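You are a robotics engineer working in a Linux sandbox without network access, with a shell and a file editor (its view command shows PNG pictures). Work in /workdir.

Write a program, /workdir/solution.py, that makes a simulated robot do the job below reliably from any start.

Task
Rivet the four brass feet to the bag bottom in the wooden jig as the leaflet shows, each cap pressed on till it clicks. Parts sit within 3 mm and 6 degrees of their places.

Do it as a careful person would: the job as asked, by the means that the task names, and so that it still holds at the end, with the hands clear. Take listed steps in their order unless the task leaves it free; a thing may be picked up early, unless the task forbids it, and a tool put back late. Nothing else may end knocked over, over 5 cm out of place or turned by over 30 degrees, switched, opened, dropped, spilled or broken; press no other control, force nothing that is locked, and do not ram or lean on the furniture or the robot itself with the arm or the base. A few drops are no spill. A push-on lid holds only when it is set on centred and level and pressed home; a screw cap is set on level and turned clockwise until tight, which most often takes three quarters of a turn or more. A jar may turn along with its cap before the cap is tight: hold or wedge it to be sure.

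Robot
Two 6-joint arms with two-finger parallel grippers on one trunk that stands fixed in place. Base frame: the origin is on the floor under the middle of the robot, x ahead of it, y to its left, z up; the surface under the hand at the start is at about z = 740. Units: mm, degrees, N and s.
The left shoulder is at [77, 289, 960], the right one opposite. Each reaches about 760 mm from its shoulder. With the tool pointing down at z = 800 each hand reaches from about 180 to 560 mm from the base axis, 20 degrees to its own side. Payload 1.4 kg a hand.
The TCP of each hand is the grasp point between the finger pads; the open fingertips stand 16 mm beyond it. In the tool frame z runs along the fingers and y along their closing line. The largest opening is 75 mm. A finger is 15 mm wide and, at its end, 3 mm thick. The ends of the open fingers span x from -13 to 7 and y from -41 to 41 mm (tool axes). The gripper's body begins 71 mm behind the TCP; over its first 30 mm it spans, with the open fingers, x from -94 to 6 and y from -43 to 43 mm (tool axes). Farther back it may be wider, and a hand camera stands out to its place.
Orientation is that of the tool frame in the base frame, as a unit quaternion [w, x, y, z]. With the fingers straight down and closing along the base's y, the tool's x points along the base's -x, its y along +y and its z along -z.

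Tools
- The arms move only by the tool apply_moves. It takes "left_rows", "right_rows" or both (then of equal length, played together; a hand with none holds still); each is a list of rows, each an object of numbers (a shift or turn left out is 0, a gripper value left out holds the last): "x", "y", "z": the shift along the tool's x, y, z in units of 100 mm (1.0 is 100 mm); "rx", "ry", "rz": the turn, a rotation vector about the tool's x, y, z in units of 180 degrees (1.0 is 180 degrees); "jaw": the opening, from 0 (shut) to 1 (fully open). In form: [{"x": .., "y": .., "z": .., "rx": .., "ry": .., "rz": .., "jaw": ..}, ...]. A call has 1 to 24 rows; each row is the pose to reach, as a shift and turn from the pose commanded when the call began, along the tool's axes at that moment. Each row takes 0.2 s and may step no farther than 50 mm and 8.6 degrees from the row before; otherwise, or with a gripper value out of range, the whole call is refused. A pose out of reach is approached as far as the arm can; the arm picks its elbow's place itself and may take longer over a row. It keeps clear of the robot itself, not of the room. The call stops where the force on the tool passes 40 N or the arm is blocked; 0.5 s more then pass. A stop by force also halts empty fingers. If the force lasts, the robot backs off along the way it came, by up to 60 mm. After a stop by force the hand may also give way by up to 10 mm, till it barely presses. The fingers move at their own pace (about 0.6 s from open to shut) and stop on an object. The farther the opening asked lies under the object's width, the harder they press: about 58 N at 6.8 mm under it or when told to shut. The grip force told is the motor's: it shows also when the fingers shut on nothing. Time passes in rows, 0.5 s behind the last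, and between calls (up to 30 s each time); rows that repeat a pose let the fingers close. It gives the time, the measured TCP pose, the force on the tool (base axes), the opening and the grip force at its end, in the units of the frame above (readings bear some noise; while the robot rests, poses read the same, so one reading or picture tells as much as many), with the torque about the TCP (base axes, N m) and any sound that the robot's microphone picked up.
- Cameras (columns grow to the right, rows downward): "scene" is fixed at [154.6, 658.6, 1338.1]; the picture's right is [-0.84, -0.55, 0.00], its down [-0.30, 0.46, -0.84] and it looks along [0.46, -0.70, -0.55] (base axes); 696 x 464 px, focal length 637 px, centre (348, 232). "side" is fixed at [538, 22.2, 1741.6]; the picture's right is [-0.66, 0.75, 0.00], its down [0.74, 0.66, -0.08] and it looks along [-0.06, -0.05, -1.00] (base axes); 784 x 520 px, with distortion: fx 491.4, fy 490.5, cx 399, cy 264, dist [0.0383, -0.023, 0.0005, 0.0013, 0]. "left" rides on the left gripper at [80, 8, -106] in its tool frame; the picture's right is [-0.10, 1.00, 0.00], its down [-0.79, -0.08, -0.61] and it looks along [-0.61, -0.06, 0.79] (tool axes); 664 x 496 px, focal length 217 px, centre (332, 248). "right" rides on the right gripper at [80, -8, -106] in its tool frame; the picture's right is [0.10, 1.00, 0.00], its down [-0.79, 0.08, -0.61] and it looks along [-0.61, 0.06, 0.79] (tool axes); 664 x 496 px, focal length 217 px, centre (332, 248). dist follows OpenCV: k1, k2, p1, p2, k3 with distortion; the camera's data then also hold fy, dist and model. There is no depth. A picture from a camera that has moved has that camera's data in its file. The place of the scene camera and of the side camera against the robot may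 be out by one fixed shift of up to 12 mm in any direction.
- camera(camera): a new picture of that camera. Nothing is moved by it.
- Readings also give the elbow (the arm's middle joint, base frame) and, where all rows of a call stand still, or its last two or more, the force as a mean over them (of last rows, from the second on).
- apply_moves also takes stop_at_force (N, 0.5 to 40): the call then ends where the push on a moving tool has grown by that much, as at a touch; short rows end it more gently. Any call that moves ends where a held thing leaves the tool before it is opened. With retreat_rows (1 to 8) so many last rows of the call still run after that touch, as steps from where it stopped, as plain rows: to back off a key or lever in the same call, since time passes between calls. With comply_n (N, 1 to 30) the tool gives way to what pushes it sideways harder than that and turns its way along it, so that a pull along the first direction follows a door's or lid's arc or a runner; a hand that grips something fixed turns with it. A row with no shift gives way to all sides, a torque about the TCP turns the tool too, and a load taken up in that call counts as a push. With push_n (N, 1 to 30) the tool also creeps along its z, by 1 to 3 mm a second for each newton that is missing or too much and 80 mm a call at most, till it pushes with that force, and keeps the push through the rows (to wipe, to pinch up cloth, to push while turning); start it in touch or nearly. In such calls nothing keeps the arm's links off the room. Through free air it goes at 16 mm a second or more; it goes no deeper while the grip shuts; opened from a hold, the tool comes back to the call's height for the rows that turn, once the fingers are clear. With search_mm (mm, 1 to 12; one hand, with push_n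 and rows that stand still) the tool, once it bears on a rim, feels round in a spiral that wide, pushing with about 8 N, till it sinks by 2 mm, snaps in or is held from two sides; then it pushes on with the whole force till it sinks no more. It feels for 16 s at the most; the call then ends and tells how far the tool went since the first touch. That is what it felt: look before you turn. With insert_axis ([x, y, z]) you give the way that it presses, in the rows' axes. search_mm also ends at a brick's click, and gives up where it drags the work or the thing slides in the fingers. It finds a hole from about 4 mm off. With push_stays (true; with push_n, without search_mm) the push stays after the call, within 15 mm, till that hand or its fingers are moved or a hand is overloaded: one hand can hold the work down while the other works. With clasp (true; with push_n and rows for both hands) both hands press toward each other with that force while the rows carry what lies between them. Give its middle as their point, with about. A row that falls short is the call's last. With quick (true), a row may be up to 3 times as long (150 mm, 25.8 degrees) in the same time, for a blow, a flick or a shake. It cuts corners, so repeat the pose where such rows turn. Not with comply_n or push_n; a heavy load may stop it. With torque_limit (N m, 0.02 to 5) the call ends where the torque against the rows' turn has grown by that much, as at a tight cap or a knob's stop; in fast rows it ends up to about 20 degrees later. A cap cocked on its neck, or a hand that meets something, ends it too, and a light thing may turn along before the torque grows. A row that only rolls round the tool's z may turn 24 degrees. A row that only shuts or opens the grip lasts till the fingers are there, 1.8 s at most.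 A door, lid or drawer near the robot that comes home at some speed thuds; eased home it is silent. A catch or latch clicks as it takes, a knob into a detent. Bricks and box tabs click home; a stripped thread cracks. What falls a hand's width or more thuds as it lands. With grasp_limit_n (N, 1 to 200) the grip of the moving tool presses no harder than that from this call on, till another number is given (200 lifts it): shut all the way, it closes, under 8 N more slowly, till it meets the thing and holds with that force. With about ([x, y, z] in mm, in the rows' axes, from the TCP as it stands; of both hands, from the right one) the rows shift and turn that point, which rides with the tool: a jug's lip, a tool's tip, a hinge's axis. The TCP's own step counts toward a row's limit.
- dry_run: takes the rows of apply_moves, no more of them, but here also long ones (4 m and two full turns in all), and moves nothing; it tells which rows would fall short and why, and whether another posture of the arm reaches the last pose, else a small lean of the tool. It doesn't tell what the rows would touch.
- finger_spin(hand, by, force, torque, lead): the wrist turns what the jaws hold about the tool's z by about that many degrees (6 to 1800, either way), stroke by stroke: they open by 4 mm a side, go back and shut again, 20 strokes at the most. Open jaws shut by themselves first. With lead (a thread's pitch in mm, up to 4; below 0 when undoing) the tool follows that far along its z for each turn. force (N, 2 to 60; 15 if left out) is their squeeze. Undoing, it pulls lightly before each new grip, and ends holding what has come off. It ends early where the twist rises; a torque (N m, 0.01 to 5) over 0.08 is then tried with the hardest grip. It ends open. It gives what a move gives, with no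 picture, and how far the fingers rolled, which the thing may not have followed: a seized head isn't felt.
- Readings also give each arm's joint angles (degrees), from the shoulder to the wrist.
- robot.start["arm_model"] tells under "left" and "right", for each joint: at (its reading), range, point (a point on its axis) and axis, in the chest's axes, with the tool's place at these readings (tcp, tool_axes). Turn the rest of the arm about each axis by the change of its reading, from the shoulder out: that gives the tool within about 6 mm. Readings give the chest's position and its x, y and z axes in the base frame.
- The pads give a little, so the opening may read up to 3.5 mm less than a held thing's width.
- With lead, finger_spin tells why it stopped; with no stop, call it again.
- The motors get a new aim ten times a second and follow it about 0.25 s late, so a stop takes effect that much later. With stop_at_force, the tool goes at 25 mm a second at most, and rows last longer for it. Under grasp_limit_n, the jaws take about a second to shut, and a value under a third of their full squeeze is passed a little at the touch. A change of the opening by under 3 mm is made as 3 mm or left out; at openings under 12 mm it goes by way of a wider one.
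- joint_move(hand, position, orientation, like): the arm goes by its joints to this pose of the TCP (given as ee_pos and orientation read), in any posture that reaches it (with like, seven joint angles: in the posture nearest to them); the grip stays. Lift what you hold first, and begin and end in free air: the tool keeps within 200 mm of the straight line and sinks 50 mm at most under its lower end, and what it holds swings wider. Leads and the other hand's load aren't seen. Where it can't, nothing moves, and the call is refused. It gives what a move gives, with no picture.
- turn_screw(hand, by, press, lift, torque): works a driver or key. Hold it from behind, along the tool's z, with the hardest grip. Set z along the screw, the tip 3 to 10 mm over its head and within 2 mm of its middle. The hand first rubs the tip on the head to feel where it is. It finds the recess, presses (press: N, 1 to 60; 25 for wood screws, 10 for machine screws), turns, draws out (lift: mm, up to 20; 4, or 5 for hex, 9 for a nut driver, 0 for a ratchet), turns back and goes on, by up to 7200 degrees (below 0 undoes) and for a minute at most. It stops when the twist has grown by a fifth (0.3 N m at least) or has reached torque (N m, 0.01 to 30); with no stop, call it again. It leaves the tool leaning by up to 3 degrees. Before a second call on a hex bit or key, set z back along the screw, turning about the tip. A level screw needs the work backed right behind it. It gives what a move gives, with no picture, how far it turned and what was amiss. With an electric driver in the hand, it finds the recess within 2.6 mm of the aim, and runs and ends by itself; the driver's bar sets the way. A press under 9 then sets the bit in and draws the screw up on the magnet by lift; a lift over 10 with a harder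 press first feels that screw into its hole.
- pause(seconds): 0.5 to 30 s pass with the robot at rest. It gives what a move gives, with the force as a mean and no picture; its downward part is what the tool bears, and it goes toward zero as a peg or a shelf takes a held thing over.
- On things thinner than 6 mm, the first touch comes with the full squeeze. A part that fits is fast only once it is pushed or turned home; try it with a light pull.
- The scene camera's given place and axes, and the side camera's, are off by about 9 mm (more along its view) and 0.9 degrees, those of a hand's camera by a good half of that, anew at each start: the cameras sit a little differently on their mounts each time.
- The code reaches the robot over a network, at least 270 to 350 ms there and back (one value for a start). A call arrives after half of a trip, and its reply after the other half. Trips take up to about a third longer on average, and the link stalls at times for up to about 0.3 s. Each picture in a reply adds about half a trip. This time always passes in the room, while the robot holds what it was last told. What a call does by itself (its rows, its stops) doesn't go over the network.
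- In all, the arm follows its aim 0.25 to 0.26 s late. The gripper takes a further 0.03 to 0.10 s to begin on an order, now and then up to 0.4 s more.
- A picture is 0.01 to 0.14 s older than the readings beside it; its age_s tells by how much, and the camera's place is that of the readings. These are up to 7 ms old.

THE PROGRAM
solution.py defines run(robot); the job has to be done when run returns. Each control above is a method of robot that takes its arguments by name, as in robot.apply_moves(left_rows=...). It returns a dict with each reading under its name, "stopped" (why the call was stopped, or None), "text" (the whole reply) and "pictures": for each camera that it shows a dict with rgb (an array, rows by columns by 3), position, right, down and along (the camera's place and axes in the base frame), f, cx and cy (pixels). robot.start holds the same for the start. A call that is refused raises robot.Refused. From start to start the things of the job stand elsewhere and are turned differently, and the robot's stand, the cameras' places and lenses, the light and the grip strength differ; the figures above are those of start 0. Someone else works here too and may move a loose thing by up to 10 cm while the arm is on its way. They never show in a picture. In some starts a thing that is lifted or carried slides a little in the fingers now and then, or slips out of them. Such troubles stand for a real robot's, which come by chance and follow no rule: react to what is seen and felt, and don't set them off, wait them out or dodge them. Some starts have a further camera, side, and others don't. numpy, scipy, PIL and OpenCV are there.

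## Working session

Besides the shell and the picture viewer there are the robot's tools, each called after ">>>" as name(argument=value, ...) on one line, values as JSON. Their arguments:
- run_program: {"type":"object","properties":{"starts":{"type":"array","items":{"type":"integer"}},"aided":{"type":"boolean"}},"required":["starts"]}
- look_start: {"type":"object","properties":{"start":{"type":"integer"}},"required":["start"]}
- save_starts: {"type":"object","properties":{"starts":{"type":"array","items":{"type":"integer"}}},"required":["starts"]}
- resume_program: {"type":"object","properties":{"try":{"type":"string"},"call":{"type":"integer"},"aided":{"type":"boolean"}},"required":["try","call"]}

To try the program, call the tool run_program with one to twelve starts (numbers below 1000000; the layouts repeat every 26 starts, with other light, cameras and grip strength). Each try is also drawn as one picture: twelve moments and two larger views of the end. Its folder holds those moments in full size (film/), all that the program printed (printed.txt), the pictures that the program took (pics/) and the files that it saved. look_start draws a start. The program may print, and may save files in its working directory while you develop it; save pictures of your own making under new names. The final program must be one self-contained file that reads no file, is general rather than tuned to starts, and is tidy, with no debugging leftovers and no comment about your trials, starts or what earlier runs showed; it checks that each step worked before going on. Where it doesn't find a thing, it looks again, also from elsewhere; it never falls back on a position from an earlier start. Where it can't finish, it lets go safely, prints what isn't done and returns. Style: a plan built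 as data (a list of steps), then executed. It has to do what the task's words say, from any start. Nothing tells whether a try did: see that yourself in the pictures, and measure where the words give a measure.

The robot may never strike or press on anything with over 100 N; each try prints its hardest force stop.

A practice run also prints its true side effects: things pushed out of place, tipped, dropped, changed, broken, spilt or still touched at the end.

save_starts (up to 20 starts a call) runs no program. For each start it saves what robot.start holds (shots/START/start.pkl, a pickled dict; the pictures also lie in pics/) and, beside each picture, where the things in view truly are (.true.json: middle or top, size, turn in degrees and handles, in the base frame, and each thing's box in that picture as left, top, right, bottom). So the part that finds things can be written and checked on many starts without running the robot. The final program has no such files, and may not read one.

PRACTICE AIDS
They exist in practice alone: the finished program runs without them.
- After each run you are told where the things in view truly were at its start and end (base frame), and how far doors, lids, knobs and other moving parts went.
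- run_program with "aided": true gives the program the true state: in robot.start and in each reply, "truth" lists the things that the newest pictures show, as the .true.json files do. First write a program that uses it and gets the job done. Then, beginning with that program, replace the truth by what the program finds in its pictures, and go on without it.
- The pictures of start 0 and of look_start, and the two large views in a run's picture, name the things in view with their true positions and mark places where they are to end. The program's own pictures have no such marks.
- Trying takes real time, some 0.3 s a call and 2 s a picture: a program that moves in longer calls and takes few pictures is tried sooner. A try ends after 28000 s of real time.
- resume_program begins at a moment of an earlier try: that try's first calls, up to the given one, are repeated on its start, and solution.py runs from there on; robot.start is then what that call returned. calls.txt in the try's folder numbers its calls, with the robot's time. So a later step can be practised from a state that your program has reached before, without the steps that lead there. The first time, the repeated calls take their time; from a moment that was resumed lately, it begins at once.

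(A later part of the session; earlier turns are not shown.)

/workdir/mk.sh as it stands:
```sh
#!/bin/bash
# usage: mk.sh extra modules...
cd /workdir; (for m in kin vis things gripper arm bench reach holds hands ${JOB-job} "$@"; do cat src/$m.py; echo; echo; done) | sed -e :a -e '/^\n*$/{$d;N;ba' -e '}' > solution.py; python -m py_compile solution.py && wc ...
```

```bash
cd /workdir/src; cat things.py; cat devlog.py probe5.py
```

```text
ANY, DARK, BRIGHT = (0.0, 0.0, 0.0), (-0.33, -0.33, -0.33), (0.33, 0.33, 0.33)
WOOD, PALE_WOOD = (0.55, 0.0, -1.0), (0.6, 0.3, -0.3)
RED, BRASS = (0.5, -0.9, 0.0), (0.3, 0.5, -0.95)
HOLES = np.array([(x, y, 0.0) for y in (16.0, -16.0) for x in (75.0, -75.0)])


class Slab:
    """An upright prism whose outline is a rounded rectangle or a circle."""

    def __init__(self, length, width, radius, bottom, top, x=0.0, y=0.0):
        self.half, self.radius = np.array([length, width]) / 2, radius
        self.bottom, self.top, self.at = bottom, top, np.array([x, y, 0.0])
        self.outline, self.out = ring(radius, 12 + 2 * int(radius)) if length == 2 * radius else rounded_outline(length, width, radius)
        self.outline = self.outline + self.at

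    def distance(self, points):
        flat = np.abs(points[..., :2] - self.at[:2]) - self.half + self.radius
        across = np.linalg.norm(np.maximum(flat, 0), axis=-1) + np.minimum(flat.max(axis=-1), 0) - self.radius
        along = np.maximum(self.bottom - points[..., 2], points[..., 2] - self.top)
        return np.hypot(np.maximum(across, 0), np.maximum(along, 0)) + np.minimum(np.maximum(across, along), 0)

    def corners(self):
        return np.vstack([self.outline + UP * self.bottom, self.outline + UP * self.top])

    def facing(self, eye):
        """How squarely the wall at each outline point faces the eye."""
        sight = eye - self.outline - UP * self.top
        return np.sum(sight * self.out, axis=1) / np.linalg.norm(sight, axis=1)

    def silhouette(self, eye, tint):
        wall, along = self.facing(eye) > 0, np.cross(UP, self.out)
        top = Edges(self.outline + UP * self.top, along, np.where(wall[:, None], -UP, -self.out), tint)
        bottom = Edges(self.outline + UP * self.bottom, along, np.where(wall[:, None], UP, -self.out), tint)
        return top[wall != (eye[2] > self.top)] + bottom[wall != (eye[2] < self.bottom)]

    def flanks(self, eye, tint):
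        """The two lines at which a round slab's wall turns out of sight."""
        range_ = max(np.linalg.norm(eye[:2]), self.radius)
        heights = np.arange(self.bottom + 1.5, self.top - 1.0, 1.5 * np.linalg.norm(eye) / range_)[range_ > 0.4 * abs(eye[2])].ravel()
        outs = [heading(math.degrees(math.atan2(eye[1], eye[0]) + side * math.acos(self.radius / range_))) for side in (1, -1)]
        left, right = (Edges(self.radius * out + np.outer(heights, UP), UP, -out, tint) for out in outs)
        return left + right


def disc(radius, bottom, top):
    return Slab(2 * radius, 2 * radius, radius, bottom, top)


class Thing:
    """Something on the table: slabs at a pose."""
    slabs = ()

    def __init__(self, pose, slabs=None):
        self.pose = pose
        self.slabs = slabs or self.slabs
        self.hull = np.vstack([slab.corners() for slab in self.slabs])
        self.extent = np.linalg.norm(self.hull, axis=1).max()

    def distance(self, points, pose=None):
        local = (pose or self.pose).inv()(points)
        return np.min([slab.distance(local) for slab in self.slabs], axis=0)

    @property
    def tilt(self):
        return math.degrees(math.acos(np.clip(self.pose.R[2, 2], -1, 1)))


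class Jig(Thing):
    """Its origin is the middle of its top."""
    name, height, pocket_radius, pocket_depth = "jig", 16.0, 9.55, 5.35
    slabs = (Slab(219.2, 74.55, 5.0, -15.4, -0.25),)

    def edges(self, eye):
        slab = self.slabs[0]
        sight = eye - slab.outline
        slant = np.degrees(np.arctan2(np.sum(sight * slab.out, axis=1), sight[:, 2]))
        edges = level_edges(slab.outline + 0.75 * slab.out + 0.5 * UP, -slab.out, WOOD)[(slant < -3.0) & (slant > -58.0)]
        edges = edges + Edges(slab.outline + UP * slab.bottom, np.cross(UP, slab.out), UP, WOOD)[slant > 12.0]
        edges = edges + level_edges(slab.outline + UP * slab.top, -slab.out, BRIGHT)[slab.facing(eye) > 0.3]
        for hole in HOLES:
            rim, out = ring(self.pocket_radius, 24, hole)
            floor = level_edges(rim - UP * self.pocket_depth, -out, BRIGHT)
            edges = edges + level_edges(rim, out, BRIGHT) + floor[np.sum((eye - rim) * out, axis=1) < -0.5 * eye[2]]
        return edges


class Plate(Thing):
    """Its origin is the middle of its underside."""
    turns, squeeze = (0.0, 180.0), 15.0

    def edges(self, eye):
        edges = self.outline_edges(eye)
        for hole in HOLES:
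            edges = edges + level_edges(*ring(3.6, 10, hole + UP * self.height), self.hole_tint)
        return edges


class Panel(Plate):
    name, width, height, hole_tint = "red panel", 57.6, 3.0, (0.6, 0.0, 0.0)
    approach, release, seat_height, entry = 75.0, 68.0, 8.3, 15.0
    slabs = (Slab(199.4, 57.2, 12.3, 0.0, height),)

    def outline_edges(self, eye):
        return self.slabs[0].silhouette(eye, RED)


class Stiffener(Plate):
    name, width, height, hole_tint = "stiffener", 49.6, 4.0, ANY
    approach, release, seat_height, entry = 68.0, 60.0, 11.2, 12.0
    slabs = (Slab(183.2, 49.4, 7.0, 0.0, height),)

    def outline_edges(self, eye):
        slab = self.slabs[0]
        top, facing = slab.outline + UP * self.height, slab.facing(eye)
        return level_edges(top, -slab.out, BRIGHT)[facing > 0.25] + level_edges(top, -slab.out, ANY)[facing < 0.05]


class Rest(Thing):
    """The two rails and the bar that carry the plates; its origin is the middle of its top."""
    name, width, height = "rest", 10.0, 0.0
    approach, release, squeeze, turns = 28.0, 24.0, 40.0, (0.0,)
    slabs = (Slab(width, 150.0, 1.0, -14.0, 0.0, x=-45.0), Slab(width, 150.0, 1.0, -14.0, 0.0, x=45.0), Slab(90.0, 10.0, 1.0, -14.0, -8.0))

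    home = None

    def edges(self, eye):
        left, right = (level_edges(rail.outline, -rail.out, PALE_WOOD) for rail in self.slabs[:2])
        return left + right

    def carries(self, thing):
        return isinstance(thing, Plate) and bool(np.all(np.abs(self.pose.inv()(thing.pose.p)) < (45.0, 75.0, 3.0)))


class Part(Thing):
    """A small round part.  Where it stands, the fingertips reach down to pinch_height; where it lies, they take it at its waist."""
    turns = range(-180, 180, 15)

    def stances(self):
        """The ways it can come to rest on a level top whose middle is the origin."""
        body = self.slabs[0]
        on_side = Pose((-body.top / 2, 0.0, body.radius), rot([0, 1, 0], 90.0))
        return [Pose()] + [flat_pose(0.0, 0.0, 0.0, yaw) @ on_side for yaw in range(0, 360, 30)]

    def tumbles(self, pose):
        """A pose with its axis pointing every way from the middle of its body."""
        middle = Pose(UP * self.slabs[0].top / 2)
        turns = [rot(UP, yaw) @ rot([0, 1, 0], tilt) for tilt in range(0, self.most_tilt + 1, 18)
                 for yaw in np.linspace(0.0, 360.0, 1 + int(18 * math.sin(math.radians(tilt))), endpoint=False)]
        return [Pose(pose(middle.p), R) @ middle.inv() for R in turns]

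    @property
    def upright(self):
        return self.tilt < 12.0


class Foot(Part):
    """Its origin is the middle of its sole."""
    name, width, shoulder, height = "foot", 6.0, 14.0, 29.0
    approach, release, squeeze, seat_height, entry = 26.0, 21.0, 30.0, -5.8, 5.8
    pinch_height, waist, most_tilt = 18.0, 22.0, 90
    slabs = (disc(9.0, 0.0, shoulder), disc(3.0, shoulder, height))
    sole, shaft = disc(8.6, 1.2, shoulder), disc(2.9, shoulder, height - 2.0)
    tip, tip_radius = UP * (height - 2.7), 2.7

    def edges(self, eye):
        body, post = self.slabs
        sight = unit(eye)
        rays = sight * np.arange(1.5, 30.0, 2.0)[:, None]
        sole, rim = self.sole.silhouette(eye, BRASS), body.silhouette(eye, BRASS)
        edges = sole[sole.points[:, 2] < 5.0] + rim[rim.points[:, 2] > 5.0] + body.flanks(eye, BRASS)
        if eye[2] > self.shoulder:
            edges = edges + level_edges(body.outline + UP * self.shoulder, -body.out, ANY)[body.facing(eye) > 0.3]
        out = ring(1.0, 12)[0] @ np.linalg.svd(sight[None])[2][::-1]
        stem = self.shaft.flanks(eye, BRASS) + Edges(self.tip + self.tip_radius * out, np.cross(sight, out), -out, BRASS)[out[:, 2] > 0.1]
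        return (edges[post.distance(edges.points[:, None] + np.vstack([rays, -rays])).min(axis=1) > 0.7]
                + stem[body.distance(stem.points[:, None] + np.vstack([rays, -rays])).min(axis=1) > 0.7])


class Cap(Part):
    """Its origin is the middle of its mouth."""
    name, width, height = "cap", 16.0, 12.0
    approach, release, squeeze, seat_height, entry = 30.0, 24.0, 40.0, 15.2, 8.0
    pinch_height, waist, most_tilt = 2.5, 5.5, 180
    slabs = (disc(7.9, 0.2, 9.5), disc(6.0, 9.5, height + 0.1))

    def stances(self):
        return super().stances() + [Pose(UP * self.height, rot([0, 1, 0], 180.0))]

    def edges(self, eye):
        body, crown = self.slabs
        facing = body.facing(eye)
        edges = body.flanks(eye, ANY) + level_edges(body.outline + UP * body.top, -body.out, ANY)[facing > -0.25]
        edges = edges + level_edges(body.outline + UP * body.bottom, -body.out, ANY)[(facing > 0.3) | (eye[2] < 0.0)]
        return edges + level_edges(crown.outline + UP * crown.top, -crown.out, ANY)[np.full(len(crown.out), eye[2] > self.height)]


def unhidden(points, eye, things):
    """Which points have none of these things at them or in front of them."""
    clear = np.ones(len(points), bool)
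    sight = eye - points
    sight /= np.linalg.norm(sight, axis=1, keepdims=True)
    for thing in things:
        ahead = np.maximum(np.sum((thing.pose.p - points) * sight, axis=1), 0.0)
        near = clear & (np.linalg.norm(points + ahead[:, None] * sight - thing.pose.p, axis=1) < thing.extent + 2.0)
        depth = np.full(near.sum(), 1.0)
        for _ in range(12 if near.any() else 0):
            gap = thing.distance(points[near] + depth[:, None] * sight[near])
            clear[near] &= gap > np.minimum(0.25 * depth - 0.5, 1.0)
            depth += np.maximum(gap, 1.0)
    return clear


def visible_edges(view, thing, others, pose=None):
    """The edges of a thing that the view shows, in the thing's own frame."""
    pose = pose or thing.pose
    edges = thing.edges(pose.inv()(view.pose.p))
    edges = edges[view.sees(view.project(pose(edges.points)))]
    return edges[unhidden(pose(edges.points), view.pose.p, [other for other in others if other is not thing])]


def fit_thing(views, thing, base, others, sigma, reaches, start=None):
    """The pose near base at which the thing's edges lie on those of the views, the share met and how many there were."""
    count = [0]

    def sights(x):
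        pose = base.moved(x[:3], x[3:])
        seen = [(view, visible_edges(view, thing, others, pose)) for view in views]
        count[0] = sum(len(edges) for _, edges in seen)
        return [(view, edges.placed(pose), lambda y, v=view, e=edges: v.project(base.moved(y[:3], y[3:])(e.points)))
                for view, edges in seen]

    x, _, share = fit_edges(sights, sigma, reaches, start)
    return base.moved(x[:3], x[3:]), share, count[0]


def shift_scores(view, thing, pose, shifts, blur=0.8):
    """How well the view shows the thing's edges at each of these shifts of a pose (0 to 1)."""
    edges = thing.edges(pose.inv()(view.pose.p)).placed(pose)
    edges = edges[::1 + len(edges) // 100]
    return view.edge_scores(view.project(edges.points + shifts[:, None]), edges.in_picture(view)[1], edges.tint, blur)


def evidence(view, thing, others, pose):
    """How many more of the thing's edge points the view shows at a pose than chance would."""
    edges = visible_edges(view, thing, others, pose).placed(pose)
    if not len(edges):
        return 0.0
    uv, normal = edges.in_picture(view)
    return (view.edge_scores(uv[None], normal, edges.tint)[0] - 0.3) * len(edges)


def best_pose(views, thing, poses, shifts, blur=0.8):
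    """Of these poses, each with these shifts, the one at which the views show the thing best, and how well."""
    scores = np.array([np.mean([shift_scores(view, thing, pose, shifts, blur) for view in views], axis=0) for pose in poses])
    k, j = np.unravel_index(scores.argmax(), scores.shape)
    return poses[k].moved(shifts[j]), float(scores[k, j])


def likeliest(views, thing, poses, shifts, count):
    """So many of these poses, each at its best shift, the best first; and the score of that one."""
    finds = sorted((best_pose(views, thing, [pose], shifts, 1.2) for pose in poses), key=lambda find: -find[1])
    return [pose for pose, _ in finds[:count]], finds[0][1]


def cube(reach, step):
    """Shifts through a ball."""
    return np.vstack([grid(math.sqrt(reach ** 2 - z ** 2), step) + UP * z for z in np.arange(-int(reach / step), int(reach / step) + 1) * step])


def grid(reach, step, axes=np.eye(3)[:2]):
    """Shifts over a disc of the plane of two axes."""
    ticks = np.arange(-int(reach / step), int(reach / step) + 1) * step
    plane = np.stack(np.meshgrid(ticks, ticks), axis=-1).reshape(-1, 2)
    return plane[np.linalg.norm(plane, axis=1) <= reach] @ axes
import pickle, traceback, time as _time
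np.set_printoptions(precision=2, suppress=True, linewidth=220)
_LOG = open('log.txt', 'w')
_S = dict(n=0, depth=0, view=None, bench=None, pic=0, job=None)
def LOG(*a):
    print(' ' * _S['depth'] + ' '.join(str(x) for x in a), file=_LOG, flush=True)
def TRUTH():
    t = _S.get('truth')
    t = t.get('things', t) if isinstance(t, dict) else t or []
    LOG('TRUTH', [(x['name'][-9:], x['centre'], x.get('yaw'), x.get('tilt')) for x in t if any(w in x['name'] for w in ('foot', 'cap', 'bottom', 'rest'))])
def _overlay():
    v, b = _S['view'], _S['bench']
    if v is None: return
    _S['view'] = None
    im = cv2.resize(np.clip(v.image[:380], 0, 255).astype(np.uint8), None, fx=2, fy=2, interpolation=cv2.INTER_CUBIC)
    for t in b.things:
        if hasattr(t, 'edges'):
            for p in v.project(visible_edges(v, t, b.things).placed(t.pose).points):
                cv2.circle(im, (int((p[0] * 2 + .5) * 16), int((p[1] * 2 + .5) * 16)), 11, (0, 255, 0), -1, cv2.LINE_AA, 4)
    cv2.imwrite('o_%03d.jpg' % _S['n'], im[..., ::-1], [1, 88])
    _VIEWS.append(dict(truth=_S.get('truth'), n=_S['n'], pic=_S['pic'], p=v.pose.p, R=v.pose.R, hidden=np.packbits(v.hidden), things=[(type(t).__name__, t.pose.p.copy(), t.pose.R.copy()) for t in b.things]))
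_VIEWS = []; _WR = []
class _Proxy:
    def __init__(s, r): s.r = r; s.start = r.start; s.Refused = r.Refused
    def __getattr__(s, name):
        def call(**k):
            _overlay(); _S['n'] += 1
            rep = getattr(s.r, name)(**k)
            if name == 'camera':
                _S['pic'] += 1
                _S['truth'] = rep.get('truth')
                if 'heard' in rep['text']: LOG('CAMERA #%d' % _S['n'], [x for x in rep['text'].split('\n') if 'heard' in x])
            else:
                _WR.append((_S['n'], name, {a: b for a, b in k.items() if not a.endswith('rows')}, {a: b for a, b in rep.items() if a.startswith(('left_', 'right_'))}, [(a.hand, a.aim.p, a.aim.R) for a in _S['job'].arms], k.get('left_rows', [0])[-1], k.get('right_rows', [0])[-1]))
                h = 'left' if 'left_rows' in k else k.get('hand', 'right')
                o = {a: b for a, b in k.items() if not a.endswith('rows') and a not in ('hand', 'like', 'orientation')}
                extra = [x for x in rep['text'].split('\n') if not x.startswith(('left_', 'right_', 't:', 'chest', 'truth', 'left joints', 'right joints'))]
                _S['last'] = '#%d t%.0f F%s w%.1f g%.0f' % (_S['n'], rep['t'], np.array(rep[h + '_ft_force']).round(), rep[h + '_grip_width'], rep[h + '_grip_force'])
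                if o or rep['stopped'] or extra: LOG('CALL', _S['last'], {a: (np.round(b, 2).tolist()) for a, b in o.items()}, extra, rep[h + '_ee_pos'])
            return rep
        return call
def _wrap(owner, name, before=None, after=None):
    ns = owner if isinstance(owner, dict) else None
    f = ns[name] if ns else getattr(owner, name)
    def g(*a, **k):
        if before: LOG(before(*a, **k))
        _S['depth'] += 1 if before else 0
        try: r = f(*a, **k)
        except Trouble as e:
            LOG('!!', name, repr(e)); raise
        finally: _S['depth'] -= 1 if before else 0
        if after:
            t = after(r, *a, **k)
            if t: LOG(t)
        return r
    if ns: ns[name] = g
    else: setattr(owner, name, g)
def _tl(T): return 'lean%.0f roll%.0f yaw%.0f' % (math.degrees(math.asin(-T.R[2, 0])), math.degrees(math.asin(T.R[2, 1])), (T.yaw + 360) % 360 - 180)
def _look(r, b, arm, *a, **k):
    _S['view'], _S['bench'] = r, b
    return 'look #%d %s' % (_S['n'], 'anchored' if getattr(r, 'anchored', 0) else '')
_G = globals()
_wrap(Bench, 'look', None, _look)
_wrap(Bench, 'fit_camera', None, lambda r, b, v, *a: '  cam %s share %.2f n%d' % (r[0], r[2], r[3]))
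_wrap(Arm, 'glide', None, lambda r, arm, goal, *a, **k: 'glide %s to %s err %s' % (_S['last'], goal.p.round(1), goal.offset_to(arm.tool)))
_wrap(Arm, 'play', None, lambda r, arm, *a, **k: 'push %s %s' % (_S['last'], arm.tool.p) if arm.force[2] > 7 else None)
_wrap(_G, 'press_home', lambda b, h: 'PRESS %s cost %.1f %s' % (h.arm.hand, h.cost, _tl(h.pose @ h.grip.inv())))
_wrap(Bench, 'find_stray', None, lambda r, *a: 'stray %s' % (r and (r.pose.p.round(1), r.pose.R[:, 2], round(r.tilt)),))
_wrap(_G, 'fit_thing', None, lambda r, views, thing, base, *a, **k: '  fit %s %s d%s share %.2f n%d' % (thing.name, r[0].p.round(1), thing.pose.offset_to(r[0]), r[1], r[2]) if len(views) <= 2 and _S['depth'] > 1 else None)
_wrap(_G, 'take', lambda b, thing, h: 'TAKE %s %s at %s cost %.1f %s grip %s q %s' % (h.arm.hand, thing.name, thing.pose.p.round(), h.cost, _tl(h.pose @ h.grip.inv()), h.grip.p.round(1), h.arm.joints(h.pose @ h.grip.inv()).round()))
_wrap(_G, 'put', lambda b, arm, seat, *a: 'PUT %s at %s' % (arm.load.name, seat.p.round(1)))
_wrap(_G, 'slide', lambda b, s, way, h: 'SLIDE to %s' % b.rest.home.offset_to(way[-1]).round())
_wrap(_G, 'see_load', None, lambda r, b, arm, *a: '  load at %s tilt %.1f grip %s' % (arm.load.pose.p.round(1), arm.load.tilt, arm.grip.p))
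_wrap(Job, 'confirm', lambda j, arm, t, seat: 'confirm', lambda r, j, arm, t, seat: 'CONFIRMED %s %s tilt %.1f' % (t.name, t.pose.p - seat.p, t.tilt))
_wrap(Job, 'recover', lambda j, t: 'RECOVER #%d %r' % (_S['n'], t), lambda *a: TRUTH())
_wrap(Job, 'standing', None, lambda r, j, k: 'standing %s' % [(p.pose.p.round().tolist(), round(p.tilt)) for p in r])
import sys as _sys, types as _types, base64 as _b64
_M = _sys.modules['solmod'] = _types.ModuleType('solmod')
for _k, _v in list(_G.items()):
    if isinstance(_v, type) and _v.__module__ == Pose.__module__ and _k != 'Pose' : _v.__module__ = 'solmod'; setattr(_M, _k, _v)
Pose.__module__ = 'solmod'; _M.Pose = Pose
def _save(j, s):
    keep = [(a.robot, a.reply) for a in j.arms]
    for a in j.arms: a.robot, a.reply = None, {k: v for k, v in a.reply.items() if k not in ('pictures', 'truth')}
    pickle.dump((j, PLAN.index(s)), open('state_%d.pkl' % _S['n'], 'wb'))
    for a, k in zip(j.arms, keep): a.robot, a.reply = k
def _begin(j, s, *a):
    _S['job'] = j; _S['step'] = s; _save(j, s)
    return '== %s #%d' % (s.goal, _S['n'])
_wrap(_G, 'attempt', _begin)
_wrap(Job, 'recover', None, lambda r, j, t: _save(j, _S['step']))
_run = run

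def run(robot):
    pickle.dump(robot.start, open('start.pkl', 'wb'))
    t0 = _time.process_time()
    proxy = _Proxy(robot)
    if 'RESUME' in _G:
        job, first = pickle.loads(_b64.b64decode(RESUME))
        for a in job.arms: a.robot = proxy
        _G['Job'] = lambda robot: job
        PLAN[:] = PLAN[first:] if not STEPS else PLAN[first:first + STEPS] + PLAN[-1:]
        _S['n'] = FIRST_CALL
    try: _run(proxy)
    except Exception:
        LOG(traceback.format_exc()); print(traceback.format_exc()[-300:])
    TRUTH(); _overlay(); pickle.dump(_VIEWS, open('views.pkl', 'wb')); pickle.dump(_WR, open('wrench.pkl', 'wb'))
    print('calls', _S['n'], 'cpu %.0f' % (_time.process_time() - t0))
def _rivet(job, hole):
    cap = job.seat_part(Cap, hole)
    LOG('PROBE clicks', job.clicks(), job.clicks_before)
    hold = best_hold(job.arms, cap, None, job.bench.things)
    arm = hold.arm
    job.turn_to(arm)
    take(job.bench, cap, hold)
    arm.glide(arm.tool.moved(UP * 7.0), 2.0, True)
    job.bench.look(arm); TRUTH()
    arm.glide(arm.tool.moved(-UP * 8.0), 2.0, True)
    let_go(arm)
    job.bench.look(arm); TRUTH()
PLAN[:] = [s._replace(action=_rivet) if s.action is Job.rivet else s for s in PLAN]
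```

```bash
cd /workdir/src; cat bench.py
```

```text
REST_Z = TABLE_Z + 14.0
PERCH = Pose((9.0, 0.0, Foot.seat_height + Foot.height))
CELL = 2.0
MAP = np.stack(np.meshgrid(np.arange(210.0, 830.0, CELL), np.arange(-540.0, 540.0, CELL), [TABLE_Z + 7.0], indexing="ij"), axis=-1)[:, :, 0]


def lying(shift, turn=1e-3):
    """The spread of the pose of a thing that lies flat at a known height."""
    return shift, shift, 1e-3, 1e-3, 1e-3, turn


def find_flat(views, thing, near, others, reach, turn):
    """Looks for a long flat thing within reach and turn of a pose; gives its pose, the share of edges met and their number."""
    poses = [near.moved(turn=UP * angle) for angle in np.arange(-turn, turn + 0.1, 4.0)]
    rough, _ = best_pose(views, thing, poses, grid(reach, 3.0), 2.0)
    return fit_thing(views, thing, rough, others, lying(5.0, 4.0), (6, 4, 3, 2))


def from_above(view, things=()):
    """The view's colours on the map of the table, and where it shows the table well."""
    uv = view.project(MAP)
    sight = view.pose.p - MAP
    distance = np.linalg.norm(sight, axis=2)
    seen = view.sees(uv) & (sight[..., 2] > 0.45 * distance) & (distance < 520.0)
    covered = view.outline_mask([thing.pose(slab.corners()) for thing in things for slab in thing.slabs], 3)
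    return view.sample(uv), seen & (view.sample(uv, covered) == 0)


def patches(mask, least_area):
    """The map points of each large patch of a mask."""
    mask = cv2.morphologyEx(mask.astype(np.uint8), cv2.MORPH_OPEN, np.ones((3, 3), np.uint8))
    mask = cv2.morphologyEx(cv2.morphologyEx(mask, cv2.MORPH_CLOSE, np.ones((7, 7), np.uint8)), cv2.MORPH_OPEN, np.ones((11, 11), np.uint8))
    count, labels, stats, _ = cv2.connectedComponentsWithStats(mask)
    return [MAP[labels == k] for k in range(1, count) if stats[k, cv2.CC_STAT_AREA] * CELL ** 2 > least_area]


def leaflet_behind(points):
    """A standing sheet that leans back from the near edge of a white patch."""
    ys = np.unique(points[:, 1])
    xs = np.array([points[points[:, 1] == y, 0].min() for y in ys])
    half = len(ys) // 2
    slope = np.clip(np.median((xs[half:2 * half] - xs[:half]) / (ys[half:2 * half] - ys[:half])), -0.2, 0.2)
    x0 = np.median(xs - slope * ys)
    along = ys[xs - slope * ys - x0 < 12.0]
    y = (along.min() + along.max()) / 2
    R = rot(UP, -math.degrees(math.atan(slope))) @ rot([0, 1, 0], 25.0)
    return Thing(Pose((x0 + slope * y, y, TABLE_Z + 3.0), R), (Slab(40.0, np.ptp(along) + 10.0, 1.0, 0.0, 300.0, x=20.0),))


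def block_at(points):
    """A low wooden block over a patch, with room for whatever stands on it."""
    (x, y), (length, width), angle = cv2.minAreaRect(points[:, :2].astype(np.float32))
    inner = Slab(max(length - 46.0, 10.0), max(width - 46.0, 10.0), 4.0, 0.0, 42.0)
    return Thing(flat_pose(x, y, TABLE_Z, angle), (Slab(length, width, 4.0, 0.0, 13.0), inner))


def odd_spots(views, things):
    """Places where something small stands out from the bare table, the plainest first, each with how brassy it is."""
    odd, brass, count = np.zeros((3,) + MAP.shape[:2], np.float32)
    for view in views:
        colours, seen = from_above(view, things)
        weight = seen.astype(np.float32)
        filler = cv2.blur(colours * weight[..., None], (31, 31)) / (cv2.blur(weight, (31, 31))[..., None] + 1e-3)
        colours = np.where(seen[..., None], colours, filler)
        table = cv2.medianBlur(np.clip(colours, 0, 255).astype(np.uint8), 13).astype(np.float32)
        weight *= (np.ptp(table, axis=2) < 25.0) & (np.abs(table.mean(axis=2) - GREY) < 55.0)
        odd += weight * np.minimum(np.abs(colours - table).max(axis=2), 40.0)
        brass += weight * (colours[..., 1] - colours[..., 2]) / (colours.sum(axis=2) + 30.0)
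        count += weight
    odd, brass = (cv2.GaussianBlur(total / np.maximum(count, 1.0), (0, 0), 2.5) for total in (odd, brass))
    peaks = (odd == cv2.dilate(odd, np.ones((11, 11), np.uint8))) & (odd > 6.0)
    return [(MAP[peaks][k], brass[peaks][k], odd[peaks][k]) for k in np.argsort(-odd[peaks])[:20]]


def best_views(views, point, things, most):
    """The views that show a point from nearest and steepest."""
    around = point + ring(12.0, 6)[0]
    views = [view for view in views if view.sees(view.project(around)).all() and unhidden(around, view.pose.p, things).sum() > 3]
    return sorted(views, key=lambda view: np.sum((view.pose.p - point) ** 2) / (view.pose.p[2] - TABLE_Z))[:most]


class Bench:
    """What is known of the things on the table, in a frame tied to the jig."""

    def __init__(self):
        self.jig = self.panel = self.stiffener = self.rest = None
        self.feet, self.caps, self.leaflets, self.blocks, self.blanks = [], [], [], [], []

    @property
    def things(self):
        return [thing for thing in (self.jig, self.panel, self.stiffener, self.rest) if thing] + self.feet + self.caps + self.leaflets + self.blocks

    def parts(self, kind):
        return self.feet if kind is Foot else self.caps

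    def find_jig(self, view, near):
        """Places the jig where this view has it, which fixes the frame."""
        jig = Jig(flat_pose(near[0], near[1], TABLE_Z + Jig.height, -90.0))
        fits = []
        for place in [jig.pose.moved((0.0, y, 0.0)) for y in (0.0, 150.0, -150.0)]:
            jig.pose = find_flat([view], jig, place, [], 130.0, 8.0)[0]
            fits.append((*self.fit_camera(view, np.diag([10.0, 10.0, 10.0, 3.0, 3.0, 3.0]) ** 2, jig)[2:], jig.pose))
        share, _, jig.pose = max(fits, key=lambda fit: fit[0] * min(fit[1], 200))
        self.jig = jig if share > 0.8 else None

    def fit_camera(self, view, covariance, jig):
        """The shift and turn of the camera that lay the jig's edges on the picture's; their covariance, the share met and their number."""
        base, count = view.pose, [0]

        def sights(x):
            view.pose = base.moved(x[:3], x[3:])
            edges = visible_edges(view, jig, self.things).placed(jig.pose)
            count[0] = len(edges)
            return [(view, edges, lambda y: view.project(edges.points, base.moved(y[:3], y[3:])))]

        sight = jig.pose.p - base.p
        axes = np.linalg.svd(sight[None])[2]
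        seeming_shift = axes @ np.hstack([-np.eye(3), -np.cross(np.eye(3), sight).T * math.pi / 180])
        spread = seeming_shift @ covariance @ seeming_shift.T
        doubt = math.sqrt(np.linalg.eigvalsh(spread).max())
        fits = [(*fit_edges(sights, covariance, (4, 3, 2, 2) if doubt < 3.0 else (5, 4, 4, 3, 3, 2, 2, 2)), count[0])]
        for depth in (0.0, 1.2, -1.2, 2.4, -2.4):
            if max(fit[2] for fit in fits) > 0.93 or doubt < 3.0 or (depth and spread[0, 0] < 25.0):
                break
            view.pose, along = base, depth * math.sqrt(spread[0, 0]) * axes[0]
            shifts = along + grid(3.5 * doubt, max(1.0, doubt / 8), axes[1:])
            shift = shifts[shift_scores(view, jig, jig.pose, shifts, 2.0 if doubt > 4.0 else 0.8).argmax()]
            start = covariance @ seeming_shift.T @ np.linalg.solve(spread, axes @ shift)
            fits.append((*fit_edges(sights, covariance, (8, 6, 6, 4, 4, 3, 3, 2, 2, 2), start), count[0]))
        view.pose = base
        return max(fits, key=lambda fit: fit[2])

    def sight_jig(self, view, doubt):
        """The camera's pose and its covariance from the jig in the picture alone, or None; doubt bounds the search."""
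        x, covariance, share, count = self.fit_camera(view, doubt, self.jig)
        if share < 0.8 or count < 40:
            return None
        alone = np.linalg.inv(np.linalg.inv(covariance) - 0.97 * np.linalg.inv(doubt))
        return view.pose.moved(*np.split(alone @ np.linalg.solve(covariance, x), 2)), alone

    def anchor(self, arm, view):
        """Lets the arm's calibration learn from the jig where the view shows it, and sets the view's camera accordingly."""
        view.pose, doubt = arm.calibration.expect(*view.posture)
        sighting = self.sight_jig(view, 3.0 * doubt)
        view.anchored = sighting is not None
        if view.anchored:
            arm.calibration.learn(*view.posture, *sighting)
            view.pose = arm.calibration.eye(*view.posture)

    def calibrate(self, arm, views):
        """Goes over an arm's views together, so that no early misfit stays."""
        for _ in range(2):
            for view in views:
                view.pose = arm.calibration.eye(*view.posture)
            sightings = [self.sight_jig(view, np.diag([5.0, 5.0, 5.0, 1.0, 1.0, 1.0]) ** 2) for view in views]
            arm.calibration.forget()
            for view, sighting in zip(views, sightings):
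                if sighting:
                    arm.calibration.learn(*view.posture, *sighting)
        for view in views:
            view.pose = arm.calibration.eye(*view.posture)

    def look(self, arm, anchored=True):
        view = arm.photograph()
        if self.jig and anchored:
            self.anchor(arm, view)
        if arm.load:
            arm.load.pose = arm.tool @ arm.grip
        return view

    def find_plates(self, views):
        """Finds the panel, the stiffener behind it and the rest that they lie on."""
        near = self.jig.pose.moved((100.0, 0.0, REST_Z - self.jig.pose.p[2]))
        plates = []
        for kind, reach, turn in ((Panel, 160.0, 12.0), (Stiffener, 40.0, 4.0)):
            plate = kind(near)
            for _ in range(2):
                chosen = best_views(views, plate.pose.p, [], 4)
                if not chosen:
                    return
                plate.pose, share, count = find_flat(chosen, plate, plate.pose, [self.jig] + plates, reach, turn)
                reach, turn = 12.0, 4.0
            if share < 0.5:
                return
            plates.append(plate)
            near = plate.pose @ Pose((0.0, 87.0, 0.0))
        self.panel, self.stiffener = plates
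        self.rest = Rest(self.panel.pose @ Pose((0.0, 45.0, 0.0)))
        self.rest.home = self.rest.pose

    def find_scenery(self, views):
        """Notes the leaflets and the wooden blocks that are not part of the job."""
        layers = [np.ma.masked_array(colours, np.repeat(~seen[..., None], 3, axis=2)) for colours, seen in map(from_above, views)]
        colours = np.ma.median(np.ma.stack(layers), axis=0).filled(0.0)
        level, warmth = colours.mean(axis=2), (colours[..., 0] - colours[..., 2]) / (colours.sum(axis=2) + 10.0)
        behind = MAP[..., 0] > self.jig.pose.p[0] + 130.0
        table = np.ma.median(np.ma.masked_array(level, behind | (np.abs(warmth) > 0.04) | (level == 0)), axis=0).filled(GREY)
        free = np.min([thing.distance(MAP) for thing in (self.jig, self.panel, self.rest)], axis=0) > 20.0
        self.leaflets = [leaflet_behind(points) for points in patches(behind & (level > 1.33 * table) & (warmth < 0.05), 2000.0)]
        blocks = [block_at(points) for points in patches(free & (warmth > 0.05), 4000.0)]
        self.blocks = [block for block in blocks if all(sheet.pose.inv()(block.pose.p)[0] < -20.0 for sheet in self.leaflets)]

    def find_parts(self, views):
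        """Adds the feet and caps that these views show standing on the table, the plainest first, up to four of each."""
        found = []
        for spot, brass, _ in odd_spots(views, self.things):
            chosen = best_views(views, spot, self.things, 4)
            for kind in (Foot, Cap)[:1 if brass > 0.04 else 2] if chosen and self.in_work_area(spot) else ():
                part = kind(flat_pose(spot[0], spot[1], TABLE_Z))
                rough, score = best_pose(chosen, part, [part.pose], grid(14.0, 1.0))
                part.pose = fit_thing(chosen, part, rough, self.things, lying(2.0), (2, 2))[0]
                found.append((score, part))
        for score, part in sorted(found, key=lambda find: -find[0]):
            kind = self.parts(type(part))
            if score > 0.42 and len(kind) < len(HOLES) and gap_between(part.pose.p[None] + 6.0 * UP, self.things) > 5.0:
                kind.append(part)

    def ground(self, points):
        """These points set down on whatever flat top is highest there."""
        heights = [TABLE_Z * np.ones(len(points))]
        for thing in (self.jig, self.panel, self.stiffener, self.rest):
            top = thing.pose(thing.hull)[:, 2].max()
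            heights.append(top * (thing.distance(points * (1.0, 1.0, 0.0) + UP * top) < 1.0))
        return np.column_stack([points[:, :2], np.max(heights, axis=0)])

    def find_stray(self, views, kind, near):
        """The part of a kind that the views show best, however it lies: anywhere on the table, or on anything near a point."""
        part, known = kind(Pose()), self.feet + self.caps
        for view in views:
            view.hidden = view.hidden | view.outline_mask([other.pose(slab.corners()) for other in known for slab in other.slabs], 1)
        areas = [(spot, 14.0) for spot, _, _ in odd_spots(views, self.things) if self.in_work_area(spot)]
        areas += [] if near is None else [(spot, 30.0) for spot in np.vstack([near, ring(48.0, 6, near)[0]])]
        rough = []
        for spot, reach in areas:
            places, chosen = self.ground(spot + grid(reach, 2.0)), best_views(views, self.ground(spot[None])[0] + 7.0 * UP, [], 4)
            if chosen:
                poses, score = likeliest(chosen, part, part.stances(), places, 4)
                rough.append((score * (0.7 + 0.075 * len(chosen)) - self.blanks_near(poses[0].p), poses, chosen))
        found = []
        for _, poses, chosen in sorted(rough, key=lambda find: -find[0])[:4]:
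            starts = [(best_pose(chosen, part, [pose], grid(2.0, 0.7))[0], lying(2.0, 8.0), 0.0) for pose in poses]
            if gap_between(poses[0](part.hull), self.things) < 6.0:
                starts += [(pose, (2.0, 2.0, 2.0, 8.0, 8.0, 8.0), 0.04) for pose in likeliest(chosen, part, part.tumbles(poses[0]), cube(7.0, 1.4), 8)[0]]
            for start, spread, doubt in starts:
                pose, _, count = fit_thing(chosen, part, start, self.things, spread, (3, 2, 2))
                score = sum(evidence(view, part, self.things, pose) for view in chosen) / max(count, 100)
                found.append((score - doubt - self.blanks_near(pose.p), pose))
        score, part.pose = max(found, key=lambda find: find[0], default=(0.0, None))
        return part if score > 0.15 else None

    def blanks_near(self, point):
        """How much it counts against a place that the fingers have come up empty there."""
        return 0.06 * sum(np.linalg.norm(point - blank) < 12.0 for blank in self.blanks)

    def find_again(self, views, thing):
        """Looks for a plate or the rest round its last place, flat at any height or aslant; tells whether it is found."""
        levels = [REST_Z] if thing is self.rest else [REST_Z, TABLE_Z, *(self.jig.pose.p[2] + np.array([thing.seat_height, 16.0, PERCH.p[2]]))]
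        fits = [find_flat(views, thing, flat_pose(*thing.pose.p[:2], z, thing.pose.yaw), self.things, 110.0, 36.0) for z in levels]
        pose, share, count = max(fits, key=lambda fit: fit[1] * min(fit[2], 150))
        if share < 0.85 and thing is not self.rest:
            slants = [pose @ Pose(R=from_rotvec((roll, pitch, yaw))) for roll in range(-30, 31, 10) for pitch in range(-12, 13, 4) for yaw in (-3, 0, 3)]
            slant = fit_thing(views, thing, best_pose(views, thing, slants, cube(12.0, 3.0), 2.0)[0], self.things, np.full(6, 5.0), (6, 4, 3, 2, 2))
            pose, share, count = slant if slant[1] > share + 0.05 else (pose, share, count)
        if share > 0.55:
            thing.pose = pose
        return share > 0.55

    def in_work_area(self, point):
        """Whether a point is clear of the other kit and on the jig's side of it."""
        middle = self.jig.pose.p[1]
        return all(block.distance(point) > 10.0 and (point[1] - middle) / (block.pose.p[1] - middle) < 1.0 for block in self.blocks)
```

```bash
cd /workdir/src; cat kin.py vis.py
```

```text
import math
from collections import namedtuple

import cv2
import numpy as np
from scipy import ndimage
from scipy.spatial.transform import Rotation

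UP = np.array([0.0, 0.0, 1.0])
SIDE = {"left": 1.0, "right": -1.0}
SHOULDER_Z, SHOULDER_OUT, UPPER_ARM, FOREARM, FOREARM_BEND, WRIST = 960.0, 20.0, 264.0, 252.23, 13.76, 74.0
WRIST_TO_TCP = np.array([44.0, 0.0, 166.3])
JOINT_LOW = np.array([-148.0, -88.0, 2.0, -88.0, 2.0, -118.0])
JOINT_HIGH = np.array([173.0, 118.0, 175.0, 88.0, 178.0, 118.0])


def unit(v):
    v = np.asarray(v, float)
    return v / np.linalg.norm(v)


def from_rotvec(v):
    return cv2.Rodrigues(np.radians(np.asarray(v, float)))[0]


def rotvec(R):
    return np.degrees(Rotation.from_matrix(R).as_rotvec())


def rot(axis, degrees):
    return from_rotvec(unit(axis) * degrees)


def heading(degrees):
    return np.array([math.cos(math.radians(degrees)), math.sin(math.radians(degrees)), 0.0])


def arm_base(hand):
    return np.array([60.0, 300.0 * SIDE[hand], SHOULDER_Z])


def arm_points(hand, q):
    """Shoulder, elbow, the two wrist points, the TCP and the tool's axes at joint angles q."""
    s = SIDE[hand]
    out = heading(-s * q[0])
    across = np.array([-out[1], out[0], 0.0])

    def link(angle):
        return math.sin(math.radians(angle)) * out + math.cos(math.radians(angle)) * UP

    shoulder = arm_base(hand) + SHOULDER_OUT * out
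    elbow = shoulder + UPPER_ARM * link(q[1])
    wrist = elbow + FOREARM * link(q[1] + q[2] - FOREARM_BEND)
    along, swing = link(q[1] + q[2] + q[3]), link(q[1] + q[2] + q[3] - 90.0)
    R = rot(s * swing, q[4] - 90.0) @ np.column_stack([-swing, across, along]) @ rot(UP, -s * q[5])
    knuckle = wrist + WRIST * along
    return shoulder, elbow, wrist, knuckle, knuckle + R @ WRIST_TO_TCP, R


def forward(hand, q):
    return arm_points(hand, q)[4:]


def inverse(hand, p, R):
    """Joint angles for a TCP pose (elbow up), or None where it is out of reach."""
    s = SIDE[hand]
    v = p - R @ WRIST_TO_TCP - arm_base(hand)
    azimuth = math.degrees(math.atan2(v[1], v[0]))
    out = heading(azimuth)
    across = np.array([-out[1], out[0], 0.0])
    z = R[:, 2]
    pitch = math.atan2(z @ out, z[2]) % (2 * math.pi)
    r = v @ out - SHOULDER_OUT - WRIST * math.sin(pitch)
    h = v[2] - WRIST * math.cos(pitch)
    c = (r * r + h * h - UPPER_ARM ** 2 - FOREARM ** 2) / (2 * UPPER_ARM * FOREARM)
    if abs(c) > 1:
        return None
    bend = math.acos(c)
    q1 = math.degrees(math.atan2(r, h) - math.atan2(FOREARM * math.sin(bend), UPPER_ARM + FOREARM * c))
    q2 = math.degrees(bend) + FOREARM_BEND
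    q4 = 90.0 + s * math.degrees(math.asin(np.clip(z @ across, -1, 1)))
    swing = -math.cos(pitch) * out + math.sin(pitch) * UP
    q5 = -s * math.degrees(math.atan2(swing @ R[:, 1], -swing @ R[:, 0]))
    return np.array([-s * azimuth, q1, q2, math.degrees(pitch) - q1 - q2, q4, q5])


def tool_axes(yaw, lean=0.0, roll=0.0):
    """Tool looking along the heading yaw, its tip leant ahead by lean and to the left by roll."""
    return rot(UP, yaw) @ rot([1, 0, 0], roll) @ rot([0, 1, 0], -lean) @ np.diag([-1.0, 1.0, -1.0])
TABLE_Z = 740.0
GREY = 110.0
EDGE_NOISE = 1.6


class Pose:
    """A rigid placement: rotation R and position p."""

    def __init__(self, p=(0.0, 0.0, 0.0), R=None):
        self.p = np.array(p, float)
        self.R = np.eye(3) if R is None else np.array(R, float)

    def __matmul__(self, other):
        return Pose(self.p + self.R @ other.p, self.R @ other.R)

    def __call__(self, points):
        return np.asarray(points, float) @ self.R.T + self.p

    def inv(self):
        return Pose(-self.R.T @ self.p, self.R.T)

    def moved(self, shift=(0.0, 0.0, 0.0), turn=None):
        """Shifted, and turned about its own origin, along the outer axes."""
        return Pose(self.p + shift, self.R if turn is None else from_rotvec(turn) @ self.R)

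    def offset_to(self, other):
        return np.concatenate([other.p - self.p, rotvec(other.R @ self.R.T)])

    @property
    def yaw(self):
        return math.degrees(math.atan2(self.R[1, 0], self.R[0, 0]))


def flat_pose(x, y, z, yaw=0.0):
    return Pose((x, y, z), rot(UP, yaw))


class View:
    """A picture with its camera; its colours are scaled so that the table is a neutral grey."""

    def __init__(self, picture, pose=None):
        self.image = np.asarray(picture["rgb"], np.float32)
        self.given = Pose(picture["position"], Rotation.from_matrix(
            np.column_stack([picture["right"], picture["down"], picture["along"]])).as_matrix())
        self.pose = pose or self.given
        self.f = np.array([picture["f"], picture.get("fy", picture["f"])], float)
        self.centre = np.array([picture["cx"] - 0.5, picture["cy"] - 0.5])
        self.dist = np.array(picture["dist"], float) if "dist" in picture else None
        self.hidden = np.zeros(self.image.shape[:2], np.uint8)
        self.slopes = {}

    def balance(self):
        xs, ys = np.meshgrid(np.arange(260.0, 700.0, 8.0), np.arange(-450.0, 330.0, 8.0))
        uv = self.project(np.column_stack([xs.ravel(), ys.ravel(), np.full(xs.size, TABLE_Z)]))
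        uv = uv[self.sees(uv)]
        colours = self.sample(uv) if len(uv) > 50 else self.image.reshape(-1, 3)[::50]
        level = colours.mean(axis=1)
        colours = colours[(np.ptp(colours, axis=1) < 0.35 * level) & (level > 0.7 * np.median(level))]
        if len(colours):
            self.image = self.image * (GREY / np.median(colours, axis=0)).astype(np.float32)
        return self

    def project(self, points, pose=None):
        pose = pose or self.pose
        v = (np.asarray(points, float) - pose.p) @ pose.R
        xy = np.clip(v[..., :2] / np.maximum(v[..., 2:], 1e-3), -20, 20)
        if self.dist is not None:
            k1, k2, p1, p2, k3 = self.dist
            x, y = xy[..., 0], xy[..., 1]
            r2 = x * x + y * y
            gain = np.where(r2 < 1.5, 1 + r2 * (k1 + r2 * (k2 + r2 * k3)), 2.0)
            xy = np.stack([x * gain + 2 * p1 * x * y + p2 * (r2 + 2 * x * x),
                           y * gain + p1 * (r2 + 2 * y * y) + 2 * p2 * x * y], axis=-1)
        return xy * self.f + self.centre

    def sees(self, uv, margin=2):
        h, w = self.hidden.shape
        u, v = np.rint(uv[..., 0]).astype(int), np.rint(uv[..., 1]).astype(int)
        inside = (u >= margin) & (u < w - margin) & (v >= margin) & (v < h - margin)
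        return inside & (self.hidden[np.clip(v, 0, h - 1), np.clip(u, 0, w - 1)] == 0)

    def sample(self, uv, image=None):
        image = self.image if image is None else image
        grid = np.asarray(uv, np.float32)
        grid = grid[:, None] if grid.ndim == 2 else grid
        out = cv2.remap(image, grid[..., 0], grid[..., 1], cv2.INTER_LINEAR, borderMode=cv2.BORDER_REPLICATE)
        return out[:, 0] if np.ndim(uv) == 2 else out

    def edge_scores(self, uv, normal, tint, blur=0.8):
        """For each row of pixels, how well edges with these normals show there (0 to 1)."""
        if blur not in self.slopes:
            smooth = cv2.GaussianBlur(self.image, (0, 0), blur)
            self.slopes[blur] = [np.ascontiguousarray(np.gradient(smooth, axis=axis)) for axis in (1, 0)]
        right, down = (self.sample(uv, slope) for slope in self.slopes[blur])
        across = right * normal[:, :1] + down * normal[:, 1:]
        along = right * normal[:, 1:] - down * normal[:, :1]
        tinted = np.sum(across * tint, axis=2) - np.abs(np.sum(along * tint, axis=2))
        plain = np.sqrt(np.mean(across ** 2, axis=2)) - np.sqrt(np.mean(along ** 2, axis=2))
        strength = np.where(tint.any(axis=1), tinted, plain) * self.sees(uv)
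        return np.mean(np.tanh(np.maximum(strength * (1.0 + blur) / 9.0, -0.3)), axis=1)

    def outline_mask(self, solids, grow=2, pose=None):
        """The pixels covered by the convex hulls of these sets of points."""
        pose = pose or self.pose
        mask = np.zeros_like(self.hidden)
        for points in solids:
            points = points[(points - pose.p) @ pose.R[:, 2] > 5.0]
            if len(points) > 2:
                cv2.fillConvexPoly(mask, cv2.convexHull(np.rint(self.project(points, pose)).astype(np.int32)), 1)
        return cv2.dilate(mask, np.ones((2 * grow + 1,) * 2, np.uint8)) if grow else mask


class Edges:
    """Points on a thing's edges in its own frame, each with a neighbour along the edge and a point on the thing's side of it.

    tint weighs red, green and blue so that the thing stands out; a zero tint takes any contrast."""

    def __init__(self, points, along, inward, tint):
        self.points = np.asarray(points, float).reshape(-1, 3)
        self.along = np.broadcast_to(np.asarray(along, float), self.points.shape)
        self.inward = np.broadcast_to(np.asarray(inward, float), self.points.shape)
        self.tint = np.broadcast_to(np.asarray(tint, float), self.points.shape)

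    def __len__(self):
        return len(self.points)

    def __getitem__(self, keep):
        return Edges(self.points[keep], self.along[keep], self.inward[keep], self.tint[keep])

    def __add__(self, other):
        return Edges(*(np.vstack([getattr(self, k), getattr(other, k)]) for k in ("points", "along", "inward", "tint")))

    def placed(self, pose):
        return Edges(pose(self.points), self.along @ pose.R.T, self.inward @ pose.R.T, self.tint)

    def in_picture(self, view):
        """Pixels of the points, and unit normals that point into the thing."""
        uv = view.project(self.points)
        along = view.project(self.points + 0.1 * self.along) - uv
        normal = along[:, ::-1] * [-1.0, 1.0] / np.maximum(np.linalg.norm(along, axis=1, keepdims=True), 1e-9)
        side = np.sum(normal * (view.project(self.points + 0.1 * self.inward) - uv), axis=1, keepdims=True)
        return uv, normal * np.where(side < 0, -1.0, 1.0)


def edge_strength(view, uv, normal, tint, steps):
    """The contrast across each edge at these pixel offsets along its normal."""
    lines = uv[:, None] + steps[None, :, None] * normal[:, None]
    sideways = normal[:, None, ::-1] * [-0.8, 0.8]
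    change = sum(view.sample(lines + 0.7 * normal[:, None] + k * sideways)
                 - view.sample(lines - 0.7 * normal[:, None] + k * sideways) for k in (-1, 0, 1)) / 3
    tinted = np.einsum("nkc,nc->nk", change, tint)
    return np.where(tint.any(axis=1, keepdims=True), tinted, np.sqrt(np.mean(change ** 2, axis=2)))


def match_edges(view, edges, reach, floor=3.0):
    """For each edge point: pixel, normal, offset to the picture's edge and a weight (0 where there is none)."""
    uv, normal = edges.in_picture(view)
    steps = np.arange(-reach - 0.5, reach + 0.51, 0.5)
    strength = edge_strength(view, uv, normal, edges.tint, steps)
    middle = strength[:, 1:-1]
    peaks = np.where((middle >= strength[:, :-2]) & (middle > strength[:, 2:]), middle, 0.0)
    best = np.argmax(peaks * np.exp(-0.5 * (steps[1:-1] / reach) ** 2), axis=1)
    rows = np.arange(len(uv))
    before, top, after = (strength[rows, best + k] for k in range(3))
    offset = steps[best + 1] + 0.25 * (before - after) / np.minimum(before - 2 * top + after, -1e-6)
    weight = np.clip((peaks[rows, best] - floor) / (2 * floor), 0.0, 1.0)
    return uv, normal, np.where(weight > 0, offset, 0.0), weight


def fit_edges(sights, sigma, reaches, start=None):
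    """Adjusts parameters (prior: zero, with spread sigma) till modelled edges lie on the pictures' edges.

    sights(x) gives a list of (view, edges, pixels): the visible edges for the parameters x, and a
    function that gives their pixels for parameters near x.  Returns the parameters, their
    covariance and the share of edge points that were met."""
    sigma = np.asarray(sigma, float)
    root = np.diag(1 / sigma) if sigma.ndim == 1 else np.linalg.cholesky(np.linalg.inv(sigma)).T
    n = len(root)
    x = np.zeros(n) if start is None else np.array(start, float)
    information, share = root.T @ root, 0.0
    for reach in reaches:
        slopes, offsets, weights = [], [], []
        for view, edges, pixels in sights(x):
            if len(edges):
                uv, normal, offset, weight = match_edges(view, edges, reach)
                slopes.append(np.column_stack([np.sum((pixels(x + 0.01 * e) - uv) * normal, axis=1) / 0.01 for e in np.eye(n)]))
                offsets.append(offset)
                weights.append(weight)
        if not slopes:
            return x, np.linalg.inv(root.T @ root), 0.0
        J, offset, weight = np.vstack(slopes), np.concatenate(offsets), np.concatenate(weights)
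        step = np.zeros(n)
        for scale in np.geomspace(reach, max(0.5, reach / 5), 6):
            w = weight / (1 + ((offset - J @ step) / scale) ** 2) ** 2 / EDGE_NOISE ** 2
            information = J.T @ (J * w[:, None]) + root.T @ root
            step = np.linalg.solve(information, J.T @ (w * offset) - root.T @ root @ x)
        x = x + step
        share = float(np.mean((weight > 0) & (np.abs(offset - J @ step) < 1.0)))
    return x, np.linalg.inv(information), share


def ring(radius, count, centre=(0.0, 0.0, 0.0)):
    """Points of a level circle, and its outward normals."""
    a = np.linspace(0, 2 * np.pi, count, endpoint=False)
    out = np.column_stack([np.cos(a), np.sin(a), np.zeros(count)])
    return centre + radius * out, out


def rounded_outline(length, width, radius, step=3.0):
    """Points round a level rectangle with rounded corners, and its outward normals."""
    a, b = length / 2 - radius, width / 2 - radius
    points, normals = [], []
    for s in (1.0, -1.0):
        for x in np.linspace(-a, a, int(2 * a / step)):
            points.append((x, s * width / 2, 0.0))
            normals.append((0.0, s, 0.0))
        for y in np.linspace(-b, b, int(3 * b / step)):
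            points.append((s * length / 2, y, 0.0))
            normals.append((s, 0.0, 0.0))
    for out in (heading(angle) for angle in range(15, 360, 30)):
        points.append(np.sign(out) * [a, b, 0.0] + radius * out)
        normals.append(out)
    return np.array(points), np.array(normals)


def level_edges(points, inward, tint):
    return Edges(points, np.cross(UP, inward), inward, tint)
```

```bash
cd /workdir; ./mk.sh
```

```text
2001 solution.py
```

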